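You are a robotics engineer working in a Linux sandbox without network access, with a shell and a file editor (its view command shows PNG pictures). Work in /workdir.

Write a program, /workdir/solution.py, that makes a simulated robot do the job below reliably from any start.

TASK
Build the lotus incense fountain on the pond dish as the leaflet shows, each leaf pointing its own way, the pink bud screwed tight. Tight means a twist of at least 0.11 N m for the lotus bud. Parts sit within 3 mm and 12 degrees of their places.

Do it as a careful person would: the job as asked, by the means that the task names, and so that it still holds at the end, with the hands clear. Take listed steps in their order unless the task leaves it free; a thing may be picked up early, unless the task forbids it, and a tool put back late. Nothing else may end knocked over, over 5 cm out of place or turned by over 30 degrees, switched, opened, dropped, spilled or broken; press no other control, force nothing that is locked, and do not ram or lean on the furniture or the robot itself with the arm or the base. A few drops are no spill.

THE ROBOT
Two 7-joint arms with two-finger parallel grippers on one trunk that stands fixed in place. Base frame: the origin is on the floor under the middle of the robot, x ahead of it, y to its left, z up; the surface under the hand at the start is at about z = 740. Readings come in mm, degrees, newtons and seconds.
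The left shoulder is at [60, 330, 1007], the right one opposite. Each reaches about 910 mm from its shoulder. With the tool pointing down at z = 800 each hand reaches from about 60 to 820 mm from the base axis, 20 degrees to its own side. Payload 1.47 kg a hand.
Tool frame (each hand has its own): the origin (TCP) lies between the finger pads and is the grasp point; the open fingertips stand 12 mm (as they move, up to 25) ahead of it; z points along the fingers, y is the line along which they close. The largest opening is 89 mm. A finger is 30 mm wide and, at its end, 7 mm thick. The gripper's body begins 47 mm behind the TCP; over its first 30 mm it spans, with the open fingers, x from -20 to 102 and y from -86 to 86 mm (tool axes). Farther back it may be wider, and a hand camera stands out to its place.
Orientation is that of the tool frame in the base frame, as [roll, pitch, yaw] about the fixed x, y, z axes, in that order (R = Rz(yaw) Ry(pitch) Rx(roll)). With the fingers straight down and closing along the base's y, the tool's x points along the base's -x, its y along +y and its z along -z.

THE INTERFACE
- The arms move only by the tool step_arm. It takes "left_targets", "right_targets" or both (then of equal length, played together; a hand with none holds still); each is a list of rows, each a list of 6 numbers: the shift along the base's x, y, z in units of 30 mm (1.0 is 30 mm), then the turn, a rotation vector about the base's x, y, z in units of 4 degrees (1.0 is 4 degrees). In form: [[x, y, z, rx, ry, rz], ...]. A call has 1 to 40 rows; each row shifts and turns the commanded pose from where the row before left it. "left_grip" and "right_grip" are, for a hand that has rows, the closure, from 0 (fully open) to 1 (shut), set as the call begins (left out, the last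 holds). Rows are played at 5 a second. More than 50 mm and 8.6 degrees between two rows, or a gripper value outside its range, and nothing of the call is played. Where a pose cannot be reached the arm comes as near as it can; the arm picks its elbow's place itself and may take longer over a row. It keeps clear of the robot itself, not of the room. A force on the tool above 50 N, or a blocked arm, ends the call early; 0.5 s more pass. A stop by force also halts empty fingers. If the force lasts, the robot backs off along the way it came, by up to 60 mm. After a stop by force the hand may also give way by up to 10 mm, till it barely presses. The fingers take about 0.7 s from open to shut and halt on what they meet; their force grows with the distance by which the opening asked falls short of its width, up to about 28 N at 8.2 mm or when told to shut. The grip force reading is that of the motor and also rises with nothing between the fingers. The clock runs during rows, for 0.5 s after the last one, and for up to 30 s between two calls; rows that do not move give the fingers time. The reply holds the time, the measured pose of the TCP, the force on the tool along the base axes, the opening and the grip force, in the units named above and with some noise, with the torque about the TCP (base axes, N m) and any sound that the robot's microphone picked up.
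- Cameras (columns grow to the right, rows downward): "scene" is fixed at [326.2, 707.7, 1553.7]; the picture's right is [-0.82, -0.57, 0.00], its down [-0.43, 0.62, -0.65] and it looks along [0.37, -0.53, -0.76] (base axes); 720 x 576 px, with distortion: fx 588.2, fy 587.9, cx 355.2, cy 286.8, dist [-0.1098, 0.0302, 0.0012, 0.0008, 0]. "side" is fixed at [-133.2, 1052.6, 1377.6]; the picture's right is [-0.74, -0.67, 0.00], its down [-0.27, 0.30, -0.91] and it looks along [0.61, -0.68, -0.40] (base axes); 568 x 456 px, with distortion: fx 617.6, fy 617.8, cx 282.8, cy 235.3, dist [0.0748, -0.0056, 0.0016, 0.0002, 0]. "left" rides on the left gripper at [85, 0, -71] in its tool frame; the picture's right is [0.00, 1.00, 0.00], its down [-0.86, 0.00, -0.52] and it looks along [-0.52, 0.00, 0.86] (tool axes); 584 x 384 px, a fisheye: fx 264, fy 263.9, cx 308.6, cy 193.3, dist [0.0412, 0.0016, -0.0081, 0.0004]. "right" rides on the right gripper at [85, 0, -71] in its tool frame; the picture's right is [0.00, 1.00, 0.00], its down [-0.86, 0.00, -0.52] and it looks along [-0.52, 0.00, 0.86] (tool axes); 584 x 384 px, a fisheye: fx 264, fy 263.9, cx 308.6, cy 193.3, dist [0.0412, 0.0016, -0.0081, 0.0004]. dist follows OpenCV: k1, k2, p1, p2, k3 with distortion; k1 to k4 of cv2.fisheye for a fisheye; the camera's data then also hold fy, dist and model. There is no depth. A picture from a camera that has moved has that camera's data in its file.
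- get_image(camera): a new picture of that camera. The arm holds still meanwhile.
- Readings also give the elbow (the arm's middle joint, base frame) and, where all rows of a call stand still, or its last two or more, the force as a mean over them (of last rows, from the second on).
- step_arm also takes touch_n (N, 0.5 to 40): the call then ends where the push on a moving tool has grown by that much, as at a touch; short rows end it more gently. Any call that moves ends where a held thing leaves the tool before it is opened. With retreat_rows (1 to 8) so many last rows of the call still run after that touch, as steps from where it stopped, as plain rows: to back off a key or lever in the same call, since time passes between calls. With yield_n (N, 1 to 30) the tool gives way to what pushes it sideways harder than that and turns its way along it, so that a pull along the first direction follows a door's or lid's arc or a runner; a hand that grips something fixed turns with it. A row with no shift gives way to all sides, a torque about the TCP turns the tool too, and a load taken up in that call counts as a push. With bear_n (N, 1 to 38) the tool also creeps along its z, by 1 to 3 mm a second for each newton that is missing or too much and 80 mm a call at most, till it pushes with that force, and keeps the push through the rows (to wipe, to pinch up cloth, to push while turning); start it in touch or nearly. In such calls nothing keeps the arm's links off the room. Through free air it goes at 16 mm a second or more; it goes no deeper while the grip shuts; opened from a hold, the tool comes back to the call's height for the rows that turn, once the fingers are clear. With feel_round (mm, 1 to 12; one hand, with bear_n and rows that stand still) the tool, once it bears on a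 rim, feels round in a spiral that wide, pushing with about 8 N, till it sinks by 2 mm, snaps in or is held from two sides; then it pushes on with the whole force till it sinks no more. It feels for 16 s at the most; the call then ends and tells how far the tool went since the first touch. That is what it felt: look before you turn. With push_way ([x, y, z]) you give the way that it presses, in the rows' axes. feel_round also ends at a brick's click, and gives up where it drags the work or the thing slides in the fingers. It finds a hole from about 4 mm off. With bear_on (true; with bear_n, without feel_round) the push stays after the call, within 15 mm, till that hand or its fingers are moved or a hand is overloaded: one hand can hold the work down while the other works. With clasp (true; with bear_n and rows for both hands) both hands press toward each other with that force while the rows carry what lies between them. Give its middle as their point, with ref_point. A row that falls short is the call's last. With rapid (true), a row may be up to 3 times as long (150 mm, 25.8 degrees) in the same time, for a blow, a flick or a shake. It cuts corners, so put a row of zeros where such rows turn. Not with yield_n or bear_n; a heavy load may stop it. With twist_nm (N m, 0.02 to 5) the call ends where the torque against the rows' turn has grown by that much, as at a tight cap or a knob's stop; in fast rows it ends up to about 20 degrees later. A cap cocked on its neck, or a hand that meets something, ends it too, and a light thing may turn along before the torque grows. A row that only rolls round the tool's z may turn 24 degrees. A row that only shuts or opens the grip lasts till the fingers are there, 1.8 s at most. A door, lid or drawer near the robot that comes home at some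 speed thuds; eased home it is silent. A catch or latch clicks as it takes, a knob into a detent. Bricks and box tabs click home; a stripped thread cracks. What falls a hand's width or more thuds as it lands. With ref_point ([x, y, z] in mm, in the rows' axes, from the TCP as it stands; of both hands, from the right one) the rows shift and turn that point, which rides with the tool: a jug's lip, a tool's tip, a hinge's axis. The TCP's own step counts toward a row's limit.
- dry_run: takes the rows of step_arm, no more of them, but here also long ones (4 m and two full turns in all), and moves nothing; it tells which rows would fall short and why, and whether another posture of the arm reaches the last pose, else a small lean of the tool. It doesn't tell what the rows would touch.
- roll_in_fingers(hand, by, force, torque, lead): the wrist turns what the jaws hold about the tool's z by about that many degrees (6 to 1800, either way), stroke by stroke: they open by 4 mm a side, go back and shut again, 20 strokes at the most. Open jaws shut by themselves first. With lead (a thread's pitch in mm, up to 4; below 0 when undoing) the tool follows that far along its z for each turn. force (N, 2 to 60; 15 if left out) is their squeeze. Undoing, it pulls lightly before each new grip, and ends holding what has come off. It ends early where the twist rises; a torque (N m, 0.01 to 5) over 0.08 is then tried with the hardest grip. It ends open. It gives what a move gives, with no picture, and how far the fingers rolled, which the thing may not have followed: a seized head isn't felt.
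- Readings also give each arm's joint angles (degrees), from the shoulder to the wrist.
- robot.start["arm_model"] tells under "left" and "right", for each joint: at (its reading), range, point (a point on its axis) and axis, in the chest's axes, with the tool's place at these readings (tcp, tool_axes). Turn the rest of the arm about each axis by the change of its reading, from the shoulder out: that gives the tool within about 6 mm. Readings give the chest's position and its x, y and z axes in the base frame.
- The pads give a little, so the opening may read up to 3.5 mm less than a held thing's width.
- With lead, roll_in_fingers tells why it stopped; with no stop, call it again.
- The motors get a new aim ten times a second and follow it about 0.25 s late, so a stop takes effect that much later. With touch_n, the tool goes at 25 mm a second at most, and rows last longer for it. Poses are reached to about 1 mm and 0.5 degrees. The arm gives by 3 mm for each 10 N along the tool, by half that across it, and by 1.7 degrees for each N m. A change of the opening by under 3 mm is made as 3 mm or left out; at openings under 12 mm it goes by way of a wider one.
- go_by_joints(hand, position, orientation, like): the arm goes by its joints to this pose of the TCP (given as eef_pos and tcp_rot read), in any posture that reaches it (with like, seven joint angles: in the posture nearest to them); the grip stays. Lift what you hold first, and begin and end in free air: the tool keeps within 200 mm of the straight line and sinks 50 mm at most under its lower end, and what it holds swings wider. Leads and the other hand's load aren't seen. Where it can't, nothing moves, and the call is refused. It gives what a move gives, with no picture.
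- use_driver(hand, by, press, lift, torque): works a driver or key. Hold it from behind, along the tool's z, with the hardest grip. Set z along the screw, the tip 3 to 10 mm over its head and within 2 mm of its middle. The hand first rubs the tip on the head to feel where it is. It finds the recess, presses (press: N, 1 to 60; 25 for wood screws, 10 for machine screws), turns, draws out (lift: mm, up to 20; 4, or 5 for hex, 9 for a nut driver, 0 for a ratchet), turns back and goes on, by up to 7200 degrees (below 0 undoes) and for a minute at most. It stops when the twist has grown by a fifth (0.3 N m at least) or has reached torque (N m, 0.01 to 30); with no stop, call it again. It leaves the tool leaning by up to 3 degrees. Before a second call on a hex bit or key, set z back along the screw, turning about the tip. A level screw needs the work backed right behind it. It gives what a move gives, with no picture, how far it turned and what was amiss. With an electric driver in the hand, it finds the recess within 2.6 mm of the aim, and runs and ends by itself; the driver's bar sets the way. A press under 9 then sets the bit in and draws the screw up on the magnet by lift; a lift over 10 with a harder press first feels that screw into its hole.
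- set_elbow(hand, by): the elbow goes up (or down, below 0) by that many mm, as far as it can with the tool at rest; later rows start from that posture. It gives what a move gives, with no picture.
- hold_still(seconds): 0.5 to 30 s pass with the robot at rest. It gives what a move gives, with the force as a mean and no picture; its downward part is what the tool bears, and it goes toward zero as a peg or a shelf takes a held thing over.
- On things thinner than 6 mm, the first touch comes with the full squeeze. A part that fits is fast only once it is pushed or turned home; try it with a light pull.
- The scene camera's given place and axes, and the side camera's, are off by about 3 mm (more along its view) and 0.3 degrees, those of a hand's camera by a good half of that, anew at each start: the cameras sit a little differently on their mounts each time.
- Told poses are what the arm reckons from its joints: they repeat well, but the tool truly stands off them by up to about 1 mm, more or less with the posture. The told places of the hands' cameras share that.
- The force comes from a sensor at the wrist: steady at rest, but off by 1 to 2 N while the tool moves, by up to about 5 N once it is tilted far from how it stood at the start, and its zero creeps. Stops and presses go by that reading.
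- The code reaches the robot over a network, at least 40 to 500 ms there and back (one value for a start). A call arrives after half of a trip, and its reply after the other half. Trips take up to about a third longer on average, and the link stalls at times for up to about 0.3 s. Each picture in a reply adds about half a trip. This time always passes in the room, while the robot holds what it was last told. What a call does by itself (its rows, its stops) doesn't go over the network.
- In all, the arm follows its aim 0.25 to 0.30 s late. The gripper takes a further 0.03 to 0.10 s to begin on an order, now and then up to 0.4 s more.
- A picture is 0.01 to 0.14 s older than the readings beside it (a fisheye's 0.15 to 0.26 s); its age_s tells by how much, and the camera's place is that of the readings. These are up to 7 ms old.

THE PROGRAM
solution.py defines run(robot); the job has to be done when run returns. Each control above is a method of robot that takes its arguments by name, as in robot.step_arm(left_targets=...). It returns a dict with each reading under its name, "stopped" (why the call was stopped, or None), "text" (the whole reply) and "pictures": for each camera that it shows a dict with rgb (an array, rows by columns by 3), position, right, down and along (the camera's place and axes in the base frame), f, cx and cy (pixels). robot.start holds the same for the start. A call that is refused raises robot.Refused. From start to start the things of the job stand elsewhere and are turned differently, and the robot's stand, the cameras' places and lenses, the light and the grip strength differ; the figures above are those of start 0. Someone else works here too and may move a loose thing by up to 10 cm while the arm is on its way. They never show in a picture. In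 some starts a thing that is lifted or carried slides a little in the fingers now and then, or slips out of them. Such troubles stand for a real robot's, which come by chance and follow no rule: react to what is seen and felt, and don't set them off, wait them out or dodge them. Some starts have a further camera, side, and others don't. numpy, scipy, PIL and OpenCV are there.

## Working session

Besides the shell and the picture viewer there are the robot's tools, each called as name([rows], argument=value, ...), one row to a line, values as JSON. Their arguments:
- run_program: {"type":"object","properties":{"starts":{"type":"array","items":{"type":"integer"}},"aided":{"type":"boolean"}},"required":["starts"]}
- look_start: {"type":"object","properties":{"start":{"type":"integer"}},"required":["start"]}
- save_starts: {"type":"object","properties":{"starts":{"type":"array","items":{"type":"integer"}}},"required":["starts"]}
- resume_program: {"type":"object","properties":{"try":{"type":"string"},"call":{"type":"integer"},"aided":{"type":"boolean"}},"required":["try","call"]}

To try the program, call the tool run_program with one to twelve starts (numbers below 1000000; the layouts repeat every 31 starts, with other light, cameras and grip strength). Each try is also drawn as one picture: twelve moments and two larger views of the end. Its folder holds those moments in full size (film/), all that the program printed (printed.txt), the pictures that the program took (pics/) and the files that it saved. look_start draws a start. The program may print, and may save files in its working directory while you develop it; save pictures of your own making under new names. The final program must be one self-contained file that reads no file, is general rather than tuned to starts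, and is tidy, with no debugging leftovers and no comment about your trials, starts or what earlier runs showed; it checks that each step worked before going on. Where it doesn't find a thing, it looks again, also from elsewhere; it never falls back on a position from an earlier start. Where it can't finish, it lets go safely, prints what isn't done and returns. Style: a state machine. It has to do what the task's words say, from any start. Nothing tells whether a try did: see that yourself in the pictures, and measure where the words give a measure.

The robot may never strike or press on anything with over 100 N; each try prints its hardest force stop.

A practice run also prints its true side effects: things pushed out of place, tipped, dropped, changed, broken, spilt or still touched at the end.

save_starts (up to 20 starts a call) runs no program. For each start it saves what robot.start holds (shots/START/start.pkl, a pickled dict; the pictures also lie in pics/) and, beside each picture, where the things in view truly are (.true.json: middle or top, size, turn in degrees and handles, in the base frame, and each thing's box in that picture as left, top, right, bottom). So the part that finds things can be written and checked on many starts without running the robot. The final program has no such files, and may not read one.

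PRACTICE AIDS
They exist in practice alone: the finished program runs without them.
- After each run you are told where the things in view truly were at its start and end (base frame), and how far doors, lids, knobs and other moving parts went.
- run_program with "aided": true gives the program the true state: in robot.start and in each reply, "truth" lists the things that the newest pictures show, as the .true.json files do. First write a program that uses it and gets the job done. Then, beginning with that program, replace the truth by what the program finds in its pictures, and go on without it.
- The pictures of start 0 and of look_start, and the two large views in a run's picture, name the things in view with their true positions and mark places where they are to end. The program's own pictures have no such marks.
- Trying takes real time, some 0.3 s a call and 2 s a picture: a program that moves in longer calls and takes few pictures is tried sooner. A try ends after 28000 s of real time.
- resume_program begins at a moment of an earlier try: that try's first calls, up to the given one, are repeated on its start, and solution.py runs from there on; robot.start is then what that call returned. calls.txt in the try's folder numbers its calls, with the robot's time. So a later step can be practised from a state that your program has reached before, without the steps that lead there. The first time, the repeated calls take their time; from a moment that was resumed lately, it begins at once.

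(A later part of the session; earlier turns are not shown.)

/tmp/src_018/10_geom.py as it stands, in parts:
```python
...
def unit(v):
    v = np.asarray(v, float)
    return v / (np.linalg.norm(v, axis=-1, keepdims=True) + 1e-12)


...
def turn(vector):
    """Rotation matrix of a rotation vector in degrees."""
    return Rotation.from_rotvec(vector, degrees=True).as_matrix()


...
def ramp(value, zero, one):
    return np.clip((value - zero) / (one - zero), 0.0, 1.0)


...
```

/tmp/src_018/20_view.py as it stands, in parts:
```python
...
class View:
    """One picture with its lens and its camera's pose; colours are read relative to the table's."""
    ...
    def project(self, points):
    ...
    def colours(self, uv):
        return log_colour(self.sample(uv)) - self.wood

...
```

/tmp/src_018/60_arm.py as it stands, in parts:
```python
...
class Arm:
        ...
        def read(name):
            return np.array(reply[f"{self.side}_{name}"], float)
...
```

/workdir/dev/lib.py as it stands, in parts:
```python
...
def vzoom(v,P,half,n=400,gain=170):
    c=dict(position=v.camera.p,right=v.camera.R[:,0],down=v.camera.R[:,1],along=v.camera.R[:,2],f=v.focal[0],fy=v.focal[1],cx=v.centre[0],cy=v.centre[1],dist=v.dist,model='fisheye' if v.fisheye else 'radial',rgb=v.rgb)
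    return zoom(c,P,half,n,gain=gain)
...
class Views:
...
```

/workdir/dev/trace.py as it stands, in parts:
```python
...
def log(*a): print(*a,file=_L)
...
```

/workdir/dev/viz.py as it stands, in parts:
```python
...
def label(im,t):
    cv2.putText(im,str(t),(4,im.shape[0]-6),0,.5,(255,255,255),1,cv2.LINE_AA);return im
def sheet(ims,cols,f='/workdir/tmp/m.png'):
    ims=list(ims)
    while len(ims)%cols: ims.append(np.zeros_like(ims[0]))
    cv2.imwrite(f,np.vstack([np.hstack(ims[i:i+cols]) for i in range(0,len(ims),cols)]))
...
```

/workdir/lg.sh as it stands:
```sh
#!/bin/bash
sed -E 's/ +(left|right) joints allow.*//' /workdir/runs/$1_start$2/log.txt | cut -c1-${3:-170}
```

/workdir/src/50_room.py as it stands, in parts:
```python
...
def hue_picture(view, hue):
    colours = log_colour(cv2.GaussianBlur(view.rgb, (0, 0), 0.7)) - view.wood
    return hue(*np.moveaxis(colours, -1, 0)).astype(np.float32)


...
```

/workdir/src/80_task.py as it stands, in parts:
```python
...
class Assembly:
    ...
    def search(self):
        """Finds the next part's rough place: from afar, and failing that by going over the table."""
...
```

run_program(starts=[10,12,14,15,16,17,18,19], aided=true)

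```text
start 10: the program ran to its end; ended at 886 s after 429 calls; force stops 0; side effects: none; picture: runs/020_start10/film.png
truly, at the start (base frame, mm): pond frog middle [763.0, -64.0, 762.0], turned -25.0 degrees; red bead middle [556.0, 76.0, 748.0], turned 124.0 degrees; green lotus leaf middle [527.0, 188.0, 753.0], turned 158.0 degrees; black bead middle [746.0, 323.0, 748.0], turned 64.0 degrees; yellow lotus leaf middle [705.0, -192.0, 753.0], turned -144.0 degrees; blue bead middle [645.0, -96.0, 748.0], turned -161.0 degrees; white lotus leaf middle [552.0, 337.0, 753.0], turned -40.0 degrees; lotus bud middle [651.0, 260.0, 754.0], turned 50.0 degrees
truly, at the end (base frame, mm): pond frog middle [664.0, 41.0, 778.0], turned -90.0 degrees; red bead middle [710.0, 70.0, 778.0], turned 73.0 degrees; green lotus leaf middle [711.0, 103.0, 800.0], turned 89.0 degrees; black bead middle [711.0, 70.0, 822.0], turned 52.0 degrees; yellow lotus leaf middle [737.0, 69.0, 844.0], turned -2.0 degrees; blue bead middle [710.0, 70.0, 866.0], turned -177.0 degrees; white lotus leaf middle [709.0, 48.0, 888.0], turned -92.0 degrees; lotus bud middle [710.0, 70.0, 921.0], turned 41.0 degrees
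The frog is in its place.
The red bead is in its place.
The green leaf is in its place.
The black bead is in its place.
The yellow leaf is in its place.
The blue bead is in its place.
The white leaf is in its place.
The bud bears a twist of 0.19 N m.
The bud is in its place.

start 12: the program ran to its end; ended at 1015 s after 446 calls; force stops 0; side effects: none; picture: runs/020_start12/film.png
truly, at the start (base frame, mm): pond frog middle [415.0, -149.0, 762.0], turned 9.0 degrees; red bead middle [676.0, -166.0, 748.0], turned -85.0 degrees; green lotus leaf middle [434.0, 243.0, 753.0], turned -173.0 degrees; black bead middle [514.0, 79.0, 748.0], turned -124.0 degrees; yellow lotus leaf middle [424.0, -322.0, 753.0], turned 53.0 degrees; blue bead middle [500.0, -114.0, 748.0], turned 5.0 degrees; white lotus leaf middle [703.0, 278.0, 753.0], turned -31.0 degrees; lotus bud middle [583.0, 222.0, 754.0], turned -60.0 degrees; pond dish middle [660.0, -30.0, 828.0], turned -90.0 degrees
truly, at the end (base frame, mm): pond frog middle [615.0, -59.0, 778.0], turned -95.0 degrees; green lotus leaf middle [661.0, 3.0, 800.0], turned 89.0 degrees; black bead middle [660.0, -30.0, 822.0], turned -116.0 degrees; yellow lotus leaf middle [687.0, -30.0, 844.0], turned -1.0 degrees; blue bead middle [659.0, -30.0, 866.0], turned 63.0 degrees; white lotus leaf middle [659.0, -52.0, 888.0], turned -91.0 degrees; lotus bud middle [660.0, -30.0, 921.0], turned 24.0 degrees
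The frog is in its place.
The red bead is in its place.
The green leaf is in its place.
The black bead is in its place.
The yellow leaf is in its place.
GRASP: the blue bead has moved
The blue bead is in its place.
The white leaf is in its place.
The bud bears a twist of 0.23 N m.
The bud is in its place.

start 14: the program ran to its end; ended at 933 s after 445 calls; force stops 0; side effects: none; picture: runs/020_start14/film.png
truly, at the start (base frame, mm): pond frog middle [534.0, 18.0, 762.0], turned -18.0 degrees; red bead middle [714.0, -40.0, 748.0], turned -77.0 degrees; green lotus leaf middle [738.0, 285.0, 753.0], turned 0.0 degrees; black bead middle [732.0, 389.0, 748.0], turned 78.0 degrees; yellow lotus leaf middle [608.0, -72.0, 753.0], turned 81.0 degrees; blue bead middle [803.0, -13.0, 748.0], turned 22.0 degrees; white lotus leaf middle [680.0, 481.0, 753.0], turned 28.0 degrees; lotus bud middle [596.0, 293.0, 754.0], turned -67.0 degrees; pond dish middle [710.0, 120.0, 828.0], turned -90.0 degrees
truly, at the end (base frame, mm): pond frog middle [663.0, 91.0, 778.0], turned -90.0 degrees; red bead middle [710.0, 121.0, 778.0], turned -109.0 degrees; green lotus leaf middle [711.0, 152.0, 800.0], turned 90.0 degrees; black bead middle [710.0, 121.0, 822.0], turned 40.0 degrees; yellow lotus leaf middle [737.0, 119.0, 844.0], turned -2.0 degrees; blue bead middle [710.0, 120.0, 866.0], turned 41.0 degrees; white lotus leaf middle [709.0, 98.0, 888.0], turned -91.0 degrees; lotus bud middle [710.0, 120.0, 921.0], turned -168.0 degrees
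The frog is in its place.
The red bead is in its place.
The green leaf is in its place.
The black bead is in its place.
GRASP: the yellow leaf has moved
The yellow leaf is in its place.
The blue bead is in its place.
The white leaf is in its place.
The bud bears a twist of 0.19 N m.
The bud is in its place.

start 15: the program ran to its end; ended at 1034 s after 448 calls; force stops 0; side effects: none; picture: runs/020_start15/film.png
truly, at the start (base frame, mm): pond frog middle [729.0, -256.0, 762.0], turned 90.0 degrees; red bead middle [598.0, -237.0, 748.0], turned -162.0 degrees; green lotus leaf middle [439.0, 86.0, 753.0], turned -85.0 degrees; black bead middle [663.0, 326.0, 748.0], turned -13.0 degrees; yellow lotus leaf middle [451.0, -307.0, 753.0], turned -5.0 degrees; blue bead middle [559.0, -173.0, 748.0], turned 150.0 degrees; white lotus leaf middle [428.0, 362.0, 753.0], turned -60.0 degrees; lotus bud middle [735.0, 33.0, 754.0], turned 99.0 degrees; pond dish middle [610.0, -30.0, 828.0], turned -90.0 degrees
truly, at the end (base frame, mm): pond frog middle [564.0, -61.0, 778.0], turned -90.0 degrees; red bead middle [610.0, -30.0, 778.0], turned -145.0 degrees; green lotus leaf middle [611.0, 3.0, 800.0], turned 89.0 degrees; black bead middle [611.0, -30.0, 822.0], turned -84.0 degrees; yellow lotus leaf middle [637.0, -30.0, 844.0], turned 0.0 degrees; blue bead middle [609.0, -30.0, 866.0], turned 148.0 degrees; white lotus leaf middle [609.0, -52.0, 888.0], turned -91.0 degrees; lotus bud middle [610.0, -30.0, 921.0], turned 14.0 degrees; mould collar middle [660.0, 490.0, 754.0], turned -90.0 degrees; blue hoop middle [545.0, 595.0, 746.0], turned -90.0 degrees
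The frog is in its place.
The red bead is in its place.
The green leaf is in its place.
The black bead is in its place.
The yellow leaf is in its place.
The blue bead is in its place.
The white leaf is in its place.
The bud bears a twist of 0.19 N m.
The bud is in its place.

start 16: the program ran to its end; ended at 957 s after 467 calls; force stops 0; side effects: none; picture: runs/020_start16/film.png
truly, at the start (base frame, mm): pond frog middle [648.0, -295.0, 762.0], turned 178.0 degrees; red bead middle [677.0, -220.0, 748.0], turned -163.0 degrees; green lotus leaf middle [628.0, 299.0, 753.0], turned -161.0 degrees; black bead middle [522.0, -120.0, 748.0], turned 37.0 degrees; yellow lotus leaf middle [627.0, -413.0, 753.0], turned -175.0 degrees; blue bead middle [795.0, -376.0, 748.0], turned 133.0 degrees; white lotus leaf middle [689.0, 89.0, 753.0], turned 8.0 degrees; lotus bud middle [462.0, 15.0, 754.0], turned -120.0 degrees; pond dish middle [660.0, -80.0, 828.0], turned -90.0 degrees; mould collar middle [710.0, 440.0, 754.0], turned -90.0 degrees
truly, at the end (base frame, mm): pond frog middle [613.0, -109.0, 778.0], turned -91.0 degrees; green lotus leaf middle [661.0, -47.0, 800.0], turned 89.0 degrees; black bead middle [660.0, -79.0, 822.0], turned 16.0 degrees; yellow lotus leaf middle [687.0, -80.0, 844.0], turned -1.0 degrees; blue bead middle [659.0, -79.0, 866.0], turned 169.0 degrees; white lotus leaf middle [659.0, -102.0, 888.0], turned -91.0 degrees; lotus bud middle [660.0, -80.0, 921.0], turned 34.0 degrees; blue hoop middle [595.0, 545.0, 746.0], turned -90.0 degrees
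The frog is in its place.
The red bead is in its place.
GRASP: the green leaf has moved
The green leaf is in its place.
The black bead is in its place.
The yellow leaf is in its place.
The blue bead is in its place.
The white leaf is in its place.
The bud bears a twist of 0.18 N m.
The bud is in its place.

start 17: the program ran to its end; ended at 669 s after 302 calls; force stops 0; side effects: none; picture: runs/020_start17/film.png
truly, at the start (base frame, mm): pond frog middle [705.0, -255.0, 762.0], turned 158.0 degrees; red bead middle [468.0, -147.0, 748.0], turned 158.0 degrees; green lotus leaf middle [476.0, 46.0, 753.0], turned 13.0 degrees; black bead middle [635.0, 283.0, 748.0], turned -55.0 degrees; yellow lotus leaf middle [729.0, -371.0, 753.0], turned 80.0 degrees; blue bead middle [533.0, -55.0, 748.0], turned -64.0 degrees; white lotus leaf middle [745.0, 142.0, 753.0], turned -22.0 degrees; lotus bud middle [547.0, 149.0, 754.0], turned 121.0 degrees; pond dish middle [660.0, -80.0, 828.0], turned -90.0 degrees
truly, at the end (base frame, mm): pond frog middle [653.0, -292.0, 757.0], turned -23.0 degrees; red bead middle [468.0, -147.0, 748.0], turned 158.0 degrees; green lotus leaf middle [476.0, 46.0, 753.0], turned 13.0 degrees; black bead middle [635.0, 283.0, 748.0], turned -55.0 degrees; yellow lotus leaf middle [729.0, -371.0, 753.0], turned 80.0 degrees; blue bead middle [533.0, -55.0, 748.0], turned -64.0 degrees; white lotus leaf middle [745.0, 142.0, 753.0], turned -22.0 degrees; lotus bud middle [547.0, 149.0, 754.0], turned 121.0 degrees; blue hoop middle [595.0, 545.0, 746.0], turned -90.0 degrees
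GRASP: the frog has slipped out of the fingers
INSPECT: the frog is not where it was sighted
INSPECT: the frog is not where it was sighted
INSPECT: the frog is not where it was sighted
INSPECT: the frog is not where it was sighted
INSPECT: the frog is not where it was sighted
INSPECT: the frog is not where it was sighted
INSPECT: the frog is not where it was sighted
INSPECT: the frog is not where it was sighted
INSPECT: the frog is not where it was sighted
Not done: the frog is not in its place.
Not done: the red bead is not in its place.
Not done: the green leaf is not in its place.
Not done: the black bead is not in its place.
Not done: the yellow leaf is not in its place.
Not done: the blue bead is not in its place.
Not done: the white leaf is not in its place.
Not done: the bud is not screwed tight.

start 18: the program ran to its end; ended at 845 s after 418 calls; force stops 0; side effects: none; picture: runs/020_start18/film.png
truly, at the start (base frame, mm): pond frog middle [604.0, -174.0, 762.0], turned -39.0 degrees; red bead middle [684.0, -119.0, 748.0], turned 149.0 degrees; green lotus leaf middle [618.0, 367.0, 753.0], turned 14.0 degrees; black bead middle [443.0, 338.0, 748.0], turned 39.0 degrees; yellow lotus leaf middle [686.0, -281.0, 753.0], turned -93.0 degrees; blue bead middle [540.0, 210.0, 748.0], turned 108.0 degrees; white lotus leaf middle [364.0, 171.0, 753.0], turned 74.0 degrees; lotus bud middle [726.0, 321.0, 754.0], turned 177.0 degrees; pond dish middle [610.0, 70.0, 828.0], turned -90.0 degrees
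truly, at the end (base frame, mm): pond frog middle [563.0, 40.0, 778.0], turned -90.0 degrees; red bead middle [610.0, 71.0, 778.0], turned 176.0 degrees; green lotus leaf middle [610.0, 103.0, 800.0], turned 89.0 degrees; black bead middle [610.0, 70.0, 822.0], turned -12.0 degrees; yellow lotus leaf middle [637.0, 69.0, 844.0], turned -1.0 degrees; blue bead middle [610.0, 70.0, 866.0], turned 110.0 degrees; white lotus leaf middle [609.0, 48.0, 888.0], turned -91.0 degrees; lotus bud middle [610.0, 70.0, 921.0], turned 28.0 degrees; pond dish middle [610.0, 70.0, 828.0], turned -90.0 degrees
The frog is in its place.
The red bead is in its place.
The green leaf is in its place.
The black bead is in its place.
The yellow leaf is in its place.
The blue bead is in its place.
The white leaf is in its place.
The bud bears a twist of 0.18 N m.
The bud is in its place.

start 19: the program ran to its end; ended at 924 s after 474 calls; force stops 0; side effects: none; picture: runs/020_start19/film.png
truly, at the start (base frame, mm): pond frog middle [692.0, -368.0, 762.0], turned -171.0 degrees; red bead middle [738.0, -277.0, 748.0], turned 89.0 degrees; green lotus leaf middle [543.0, 191.0, 753.0], turned 179.0 degrees; black bead middle [658.0, 373.0, 748.0], turned 23.0 degrees; yellow lotus leaf middle [523.0, -288.0, 753.0], turned 76.0 degrees; blue bead middle [413.0, -37.0, 748.0], turned -86.0 degrees; white lotus leaf middle [757.0, 299.0, 753.0], turned -7.0 degrees; lotus bud middle [739.0, 173.0, 754.0], turned 126.0 degrees
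truly, at the end (base frame, mm): pond frog middle [613.0, -9.0, 778.0], turned -90.0 degrees; red bead middle [659.0, 21.0, 778.0], turned 76.0 degrees; green lotus leaf middle [661.0, 53.0, 800.0], turned 88.0 degrees; black bead middle [660.0, 21.0, 822.0], turned -7.0 degrees; yellow lotus leaf middle [686.0, 19.0, 844.0], turned -3.0 degrees; blue bead middle [660.0, 20.0, 866.0], turned 21.0 degrees; white lotus leaf middle [659.0, -2.0, 888.0], turned -91.0 degrees; lotus bud middle [660.0, 20.0, 921.0], turned 34.0 degrees
The frog is in its place.
The red bead is in its place.
GRASP: the green leaf has slipped out of the fingers
The green leaf is in its place.
The black bead is in its place.
The yellow leaf is in its place.
The blue bead is in its place.
The white leaf is in its place.
The bud bears a twist of 0.19 N m.
The bud is in its place.
```

```bash
cd /workdir && ./lg.sh 020 17 190 | awk '/== GRASP frog/{c++} c==1' | sed -n '11,34p'; ./lg.sh 020 17 | grep recognise | head -20; for r in 017_start24 019_start6 020_start19; do grep -B2 -A12 "SETBACK.*slipped" runs/$r/log.txt | grep "STOP\|truth\|heard" | cut -c1-260; done
```

```text
   #49 t113 step r targets=2 grip=0.77 p [706.0, -256.2, 780.6] F [-0.32, -0.33, 0.22] T [0.03, 0.01, 0.02] gap 33.6 
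   #50 t115 step r targets=6 p [705.8, -255.7, 850.8] F [-0.1, -0.1, -0.1] T [0.01, 0.0, 0.02] gap 20.9 q [ 11  37   0  85 -21  53 -95] STOP in row 6 (right hand): the held thing left the to
  SETBACK the frog has slipped out of the fingers
== RECOVER frog (after call 50, cpu 24)
   #51 t117 step r targets=2 grip=0.5 p [705.8, -255.8, 850.9] F [-0.13, -0.17, -0.1] T [0.03, 0.0, 0.03] gap 44.7 
   #52 t118 step r targets=4 p [705.8, -255.7, 891.1] F [-0.2, -0.3, 0.0] T [0.04, -0.01, 0.03] gap 44.7 
   #53 t120 step r targets=2 grip=0.0 p [705.8, -255.7, 890.8] F [-0.45, -0.29, -0.01] T [0.03, -0.04, 0.04] gap 88.7 
== SEARCH frog (after call 53, cpu 24)
   #54 t125 go_b r p [389.2, -320.2, 1049.8] F [0.2, -0.5, 0.3] T [0.07, 0.04, 0.0] gap 88.7 q [  0 -29   1 130   1  78 135] 
   #56 truth right [653.0, -292.0, 757.0] -23.0 90 [735.0, 779.0]
== INSPECT frog (after call 58, cpu 29)
   #59 t134 go_b r p [658.6, -245.7, 860.2] F [-0.6, -0.1, 0.2] T [0.02, -0.08, -0.02] gap 88.7 q [  5  23   0 109  23  34 122] 
   #60 truth right [653.0, -292.0, 757.0] -23.0 90 [735.0, 779.0]
  recognise [31] frog sup 0.19 [ 641.97 -272.28  739.88] yaw 151.9 tilt 0.0
   #61 t138 go_b r p [647.9, -276.9, 826.2] F [0.1, -0.4, 0.4] T [0.06, 0.02, 0.0] gap 88.7 q [ 4 31  1 97  0 51 65] 
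   #62 truth right [653.0, -292.0, 757.0] -23.0 90 [735.0, 779.0]
  SETBACK the frog is not where it was sighted
== RECOVER frog (after call 62, cpu 31)
   #63 t140 step r targets=2 grip=0.0 p [648.0, -276.9, 826.4] F [0.15, -0.42, 0.32] T [0.08, 0.04, 0.0] gap 88.7 
   #64 t142 step r targets=4 p [647.9, -277.2, 866.9] F [0.0, -0.3, 0.4] T [0.05, 0.01, 0.0] gap 88.7 
   #65 t143 step r targets=2 grip=0.0 p [647.9, -277.2, 866.8] F [-0.03, -0.58, 0.25] T [0.06, 0.01, 0.0] gap 88.7 
== SEARCH frog (after call 65, cpu 31)
   #66 t146 go_b r p [390.5, -319.6, 1050.2] F [0.1, -0.6, 0.0] T [0.09, 0.03, 0.0] gap 88.7 q [  0 -29   1 130   0  78 136] 
   #68 truth right [653.0, -292.0, 757.0] -23.0 90 [735.0, 779.0]
  recognise [24] frog sup 0.72 [ 706.21 -254.99  740.22] yaw 70.8 tilt 0.0
  recognise [31] frog sup 0.19 [ 641.97 -272.28  739.88] yaw 151.9 tilt 0.0
  recognise [37] frog sup 0.24 [532.78 178.62 740.01] yaw 173.2 tilt 0.0
  recognise [52] frog sup 0.22 [ 670.44 -261.58  740.  ] yaw 73.7 tilt 0.0
  recognise [53] frog sup 0.25 [ 668.3  -283.38  740.32] yaw 0.2 tilt 0.0
   #187 t394 step r targets=6 p [441.8, -102.5, 848.9] F [-0.5, 0.4, -0.5] T [-0.02, -0.03, -0.01] gap 7.8 q [ 15  20   0 113  31  72  38] STOP in row 6 (right hand): the held thing left the tool
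   #193 truth right [456.0, -86.0, 754.0] 57.0 0 [740.0, 767.0]
   #197 truth right [456.0, -86.0, 754.0] 57.0 0 [740.0, 767.0]
   #132 t280 step l targets=6 p [406.7, 58.1, 830.7] F [-0.9, -0.9, 0.9] T [0.15, -0.19, -0.05] gap 9.6 q [ 26  26   0 107  25  77  29] STOP in row 5 (left hand): the held thing left the tool
   #137 truth left [410.0, 27.0, 754.0] -80.0 0 [740.0, 767.0]
   #142 truth left [410.0, 27.0, 754.0] -80.0 0 [740.0, 767.0]
   #114 t239 step l targets=6 p [571.0, 186.5, 832.2] F [0.0, 0.3, 0.1] T [-0.06, 0.02, -0.01] gap 8.4 q [ 24  17   0 125 -64  36 -63] STOP in row 5 (left hand): the held thing left the tool
   #119 truth left [547.0, 192.0, 754.0] 178.0 0 [740.0, 767.0]
   #124 truth left [547.0, 192.0, 754.0] 178.0 0 [740.0, 767.0]
```

```bash
cd /workdir && cat > tmp/a.py <<'E'
import sys;sys.path.insert(0,'dev')
from lib import *
V=Views('020',17);ims=[]
for i in (28,29,31,32,52,53):
    im,_=vzoom(V[i],np.array((653,-292,757.)),45,400);ims.append(label(im,str(i)))
sheet(ims,3)
E
python tmp/a.py
```

```text
(no output)
```

View /workdir/tmp/m.png

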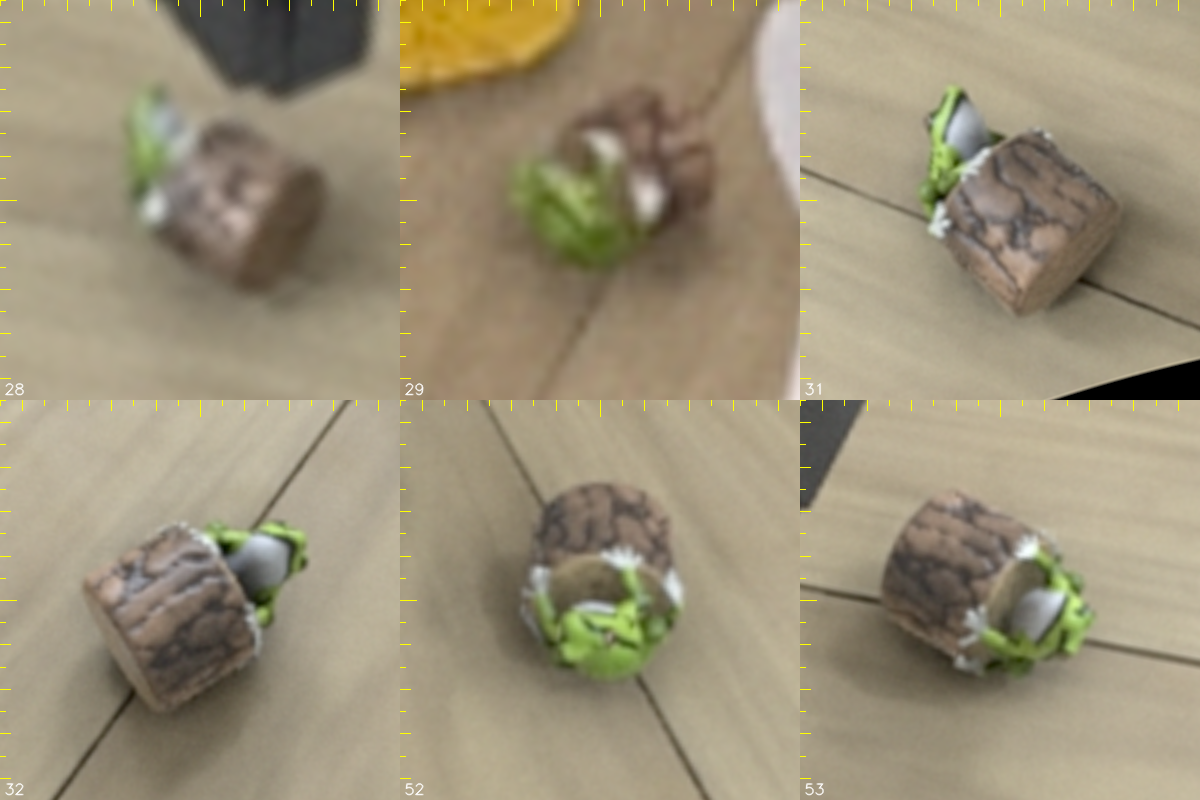

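```bash
cd /workdir && cat > tmp/a.py <<'E'
import sys;sys.path.insert(0,'dev')
from lib import *
import re
ims=[]
def bark(a,b,l): return ramp(a,0.05,0.10)*ramp(a,0.45,0.3)*ramp(l,0.0,-0.2)*ramp(np.abs(b),0.25,0.15)
def add(v,P):
    im,_=vzoom(v,P,50,200);ims.append(im)
    w=View.__new__(View);w.__dict__=dict(v.__dict__);w.rgb=np.dstack([hue_picture(v,bark),hue_picture(v,lime),1-hue_picture(v,ground)])*255
    w.rgb[0,0]=255
    im,_=vzoom(w,P,50,200,gain=None);ims.append(im)
V=Views('020',17)
for i in (28,29,31,32): add(V[i],np.array((653,-292,757.)))
for f in sorted(glob.glob('runs/0[12][790]*/log.txt'))[:16]:
    m=re.search(r'recognise \[(\d+)\] frog sup \S+ \[(.*?)\]',open(f).read())
    if not m: continue
    run,s=re.search(r'(\d+)_start(\d+)',f).groups();v=Views(run,s)[int(m[1])];p=np.array(m[2].split(),float)
    d=unit((v.camera.p-p)*(1,1,0));P=np.array([p+16.4*turn(Z*a)@d+z*Z for a in range(-60,61,10) for z in range(3,20,2)])
    c=v.colours(v.project(P));print(s,np.percentile(c,[20,50,80],axis=0).T.ravel())
    if len(ims)<24: add(v,p+20*Z)
sheet(ims,8)
E
python tmp/a.py
```

```text
Traceback (most recent call last):
  File "/workdir/tmp/a.py", line 12, in <module>
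    for i in (28,29,31,32): add(V[i],np.array((653,-292,757.)))
                            ~~~^^^^^^^^^^^^^^^^^^^^^^^^^^^^^^^^
  File "/workdir/tmp/a.py", line 10, in add
    im,_=vzoom(w,P,50,200,gain=None);ims.append(im)
         ~~~~~^^^^^^^^^^^^^^^^^^^^^^
  File "/workdir/dev/lib.py", line 6, in vzoom
    return zoom(c,P,half,n,gain=gain)
  File "/workdir/dev/viz.py", line 14, in zoom
    im=np.ascontiguousarray((255*(im/gain).clip(0,1)**.75).astype(np.uint8))
                                  ~~^~~~~
TypeError: unsupported operand type(s) for /: 'float' and 'NoneType'
```

View /workdir/tmp/m.png

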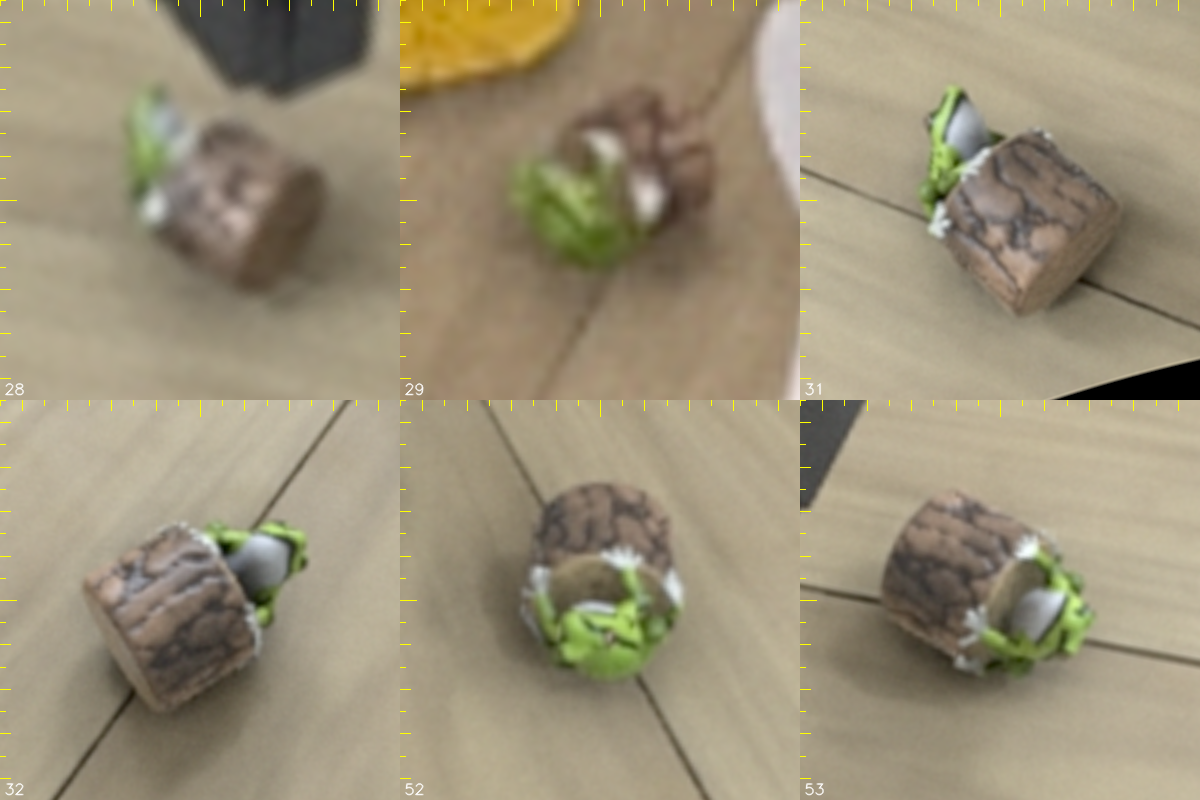

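```bash
cd /workdir && sed -i 's/gain=None/gain=255/' tmp/a.py && python tmp/a.py
```

```text
1 [ 0.05  0.1   0.15 -0.13 -0.05  0.01 -1.12 -0.92 -0.75]
24 [ 0.05  0.09  0.11 -0.06 -0.02  0.02 -1.14 -0.92 -0.68]
5 [ 0.06  0.1   0.16 -0.17 -0.1  -0.02 -1.42 -1.17 -0.97]
8 [ 0.06  0.1   0.14 -0.1  -0.05  0.01 -1.44 -1.26 -1.01]
12 [ 0.03  0.07  0.11 -0.08 -0.03  0.03 -1.43 -1.12 -0.86]
13 [ 0.05  0.08  0.1  -0.04  0.    0.03 -0.87 -0.71 -0.45]
2 [ 0.08  0.13  0.16 -0.15 -0.1  -0.02 -1.31 -1.12 -0.89]
6 [ 0.07  0.1   0.12 -0.08 -0.03 -0.01 -1.11 -0.88 -0.7 ]
9 [ 0.06  0.09  0.12 -0.06 -0.02  0.02 -1.24 -0.85 -0.7 ]
10 [ 0.09  0.12  0.15 -0.11 -0.06 -0.02 -1.3  -1.14 -1.02]
12 [ 0.03  0.07  0.12 -0.09 -0.04  0.02 -1.52 -1.17 -0.96]
14 [ 0.06  0.09  0.13 -0.07 -0.01  0.04 -0.99 -0.75 -0.51]
15 [ 0.07  0.1   0.13 -0.1  -0.05 -0.01 -1.11 -0.94 -0.68]
16 [ 0.09  0.11  0.13 -0.09 -0.06 -0.03 -1.13 -0.99 -0.86]
```

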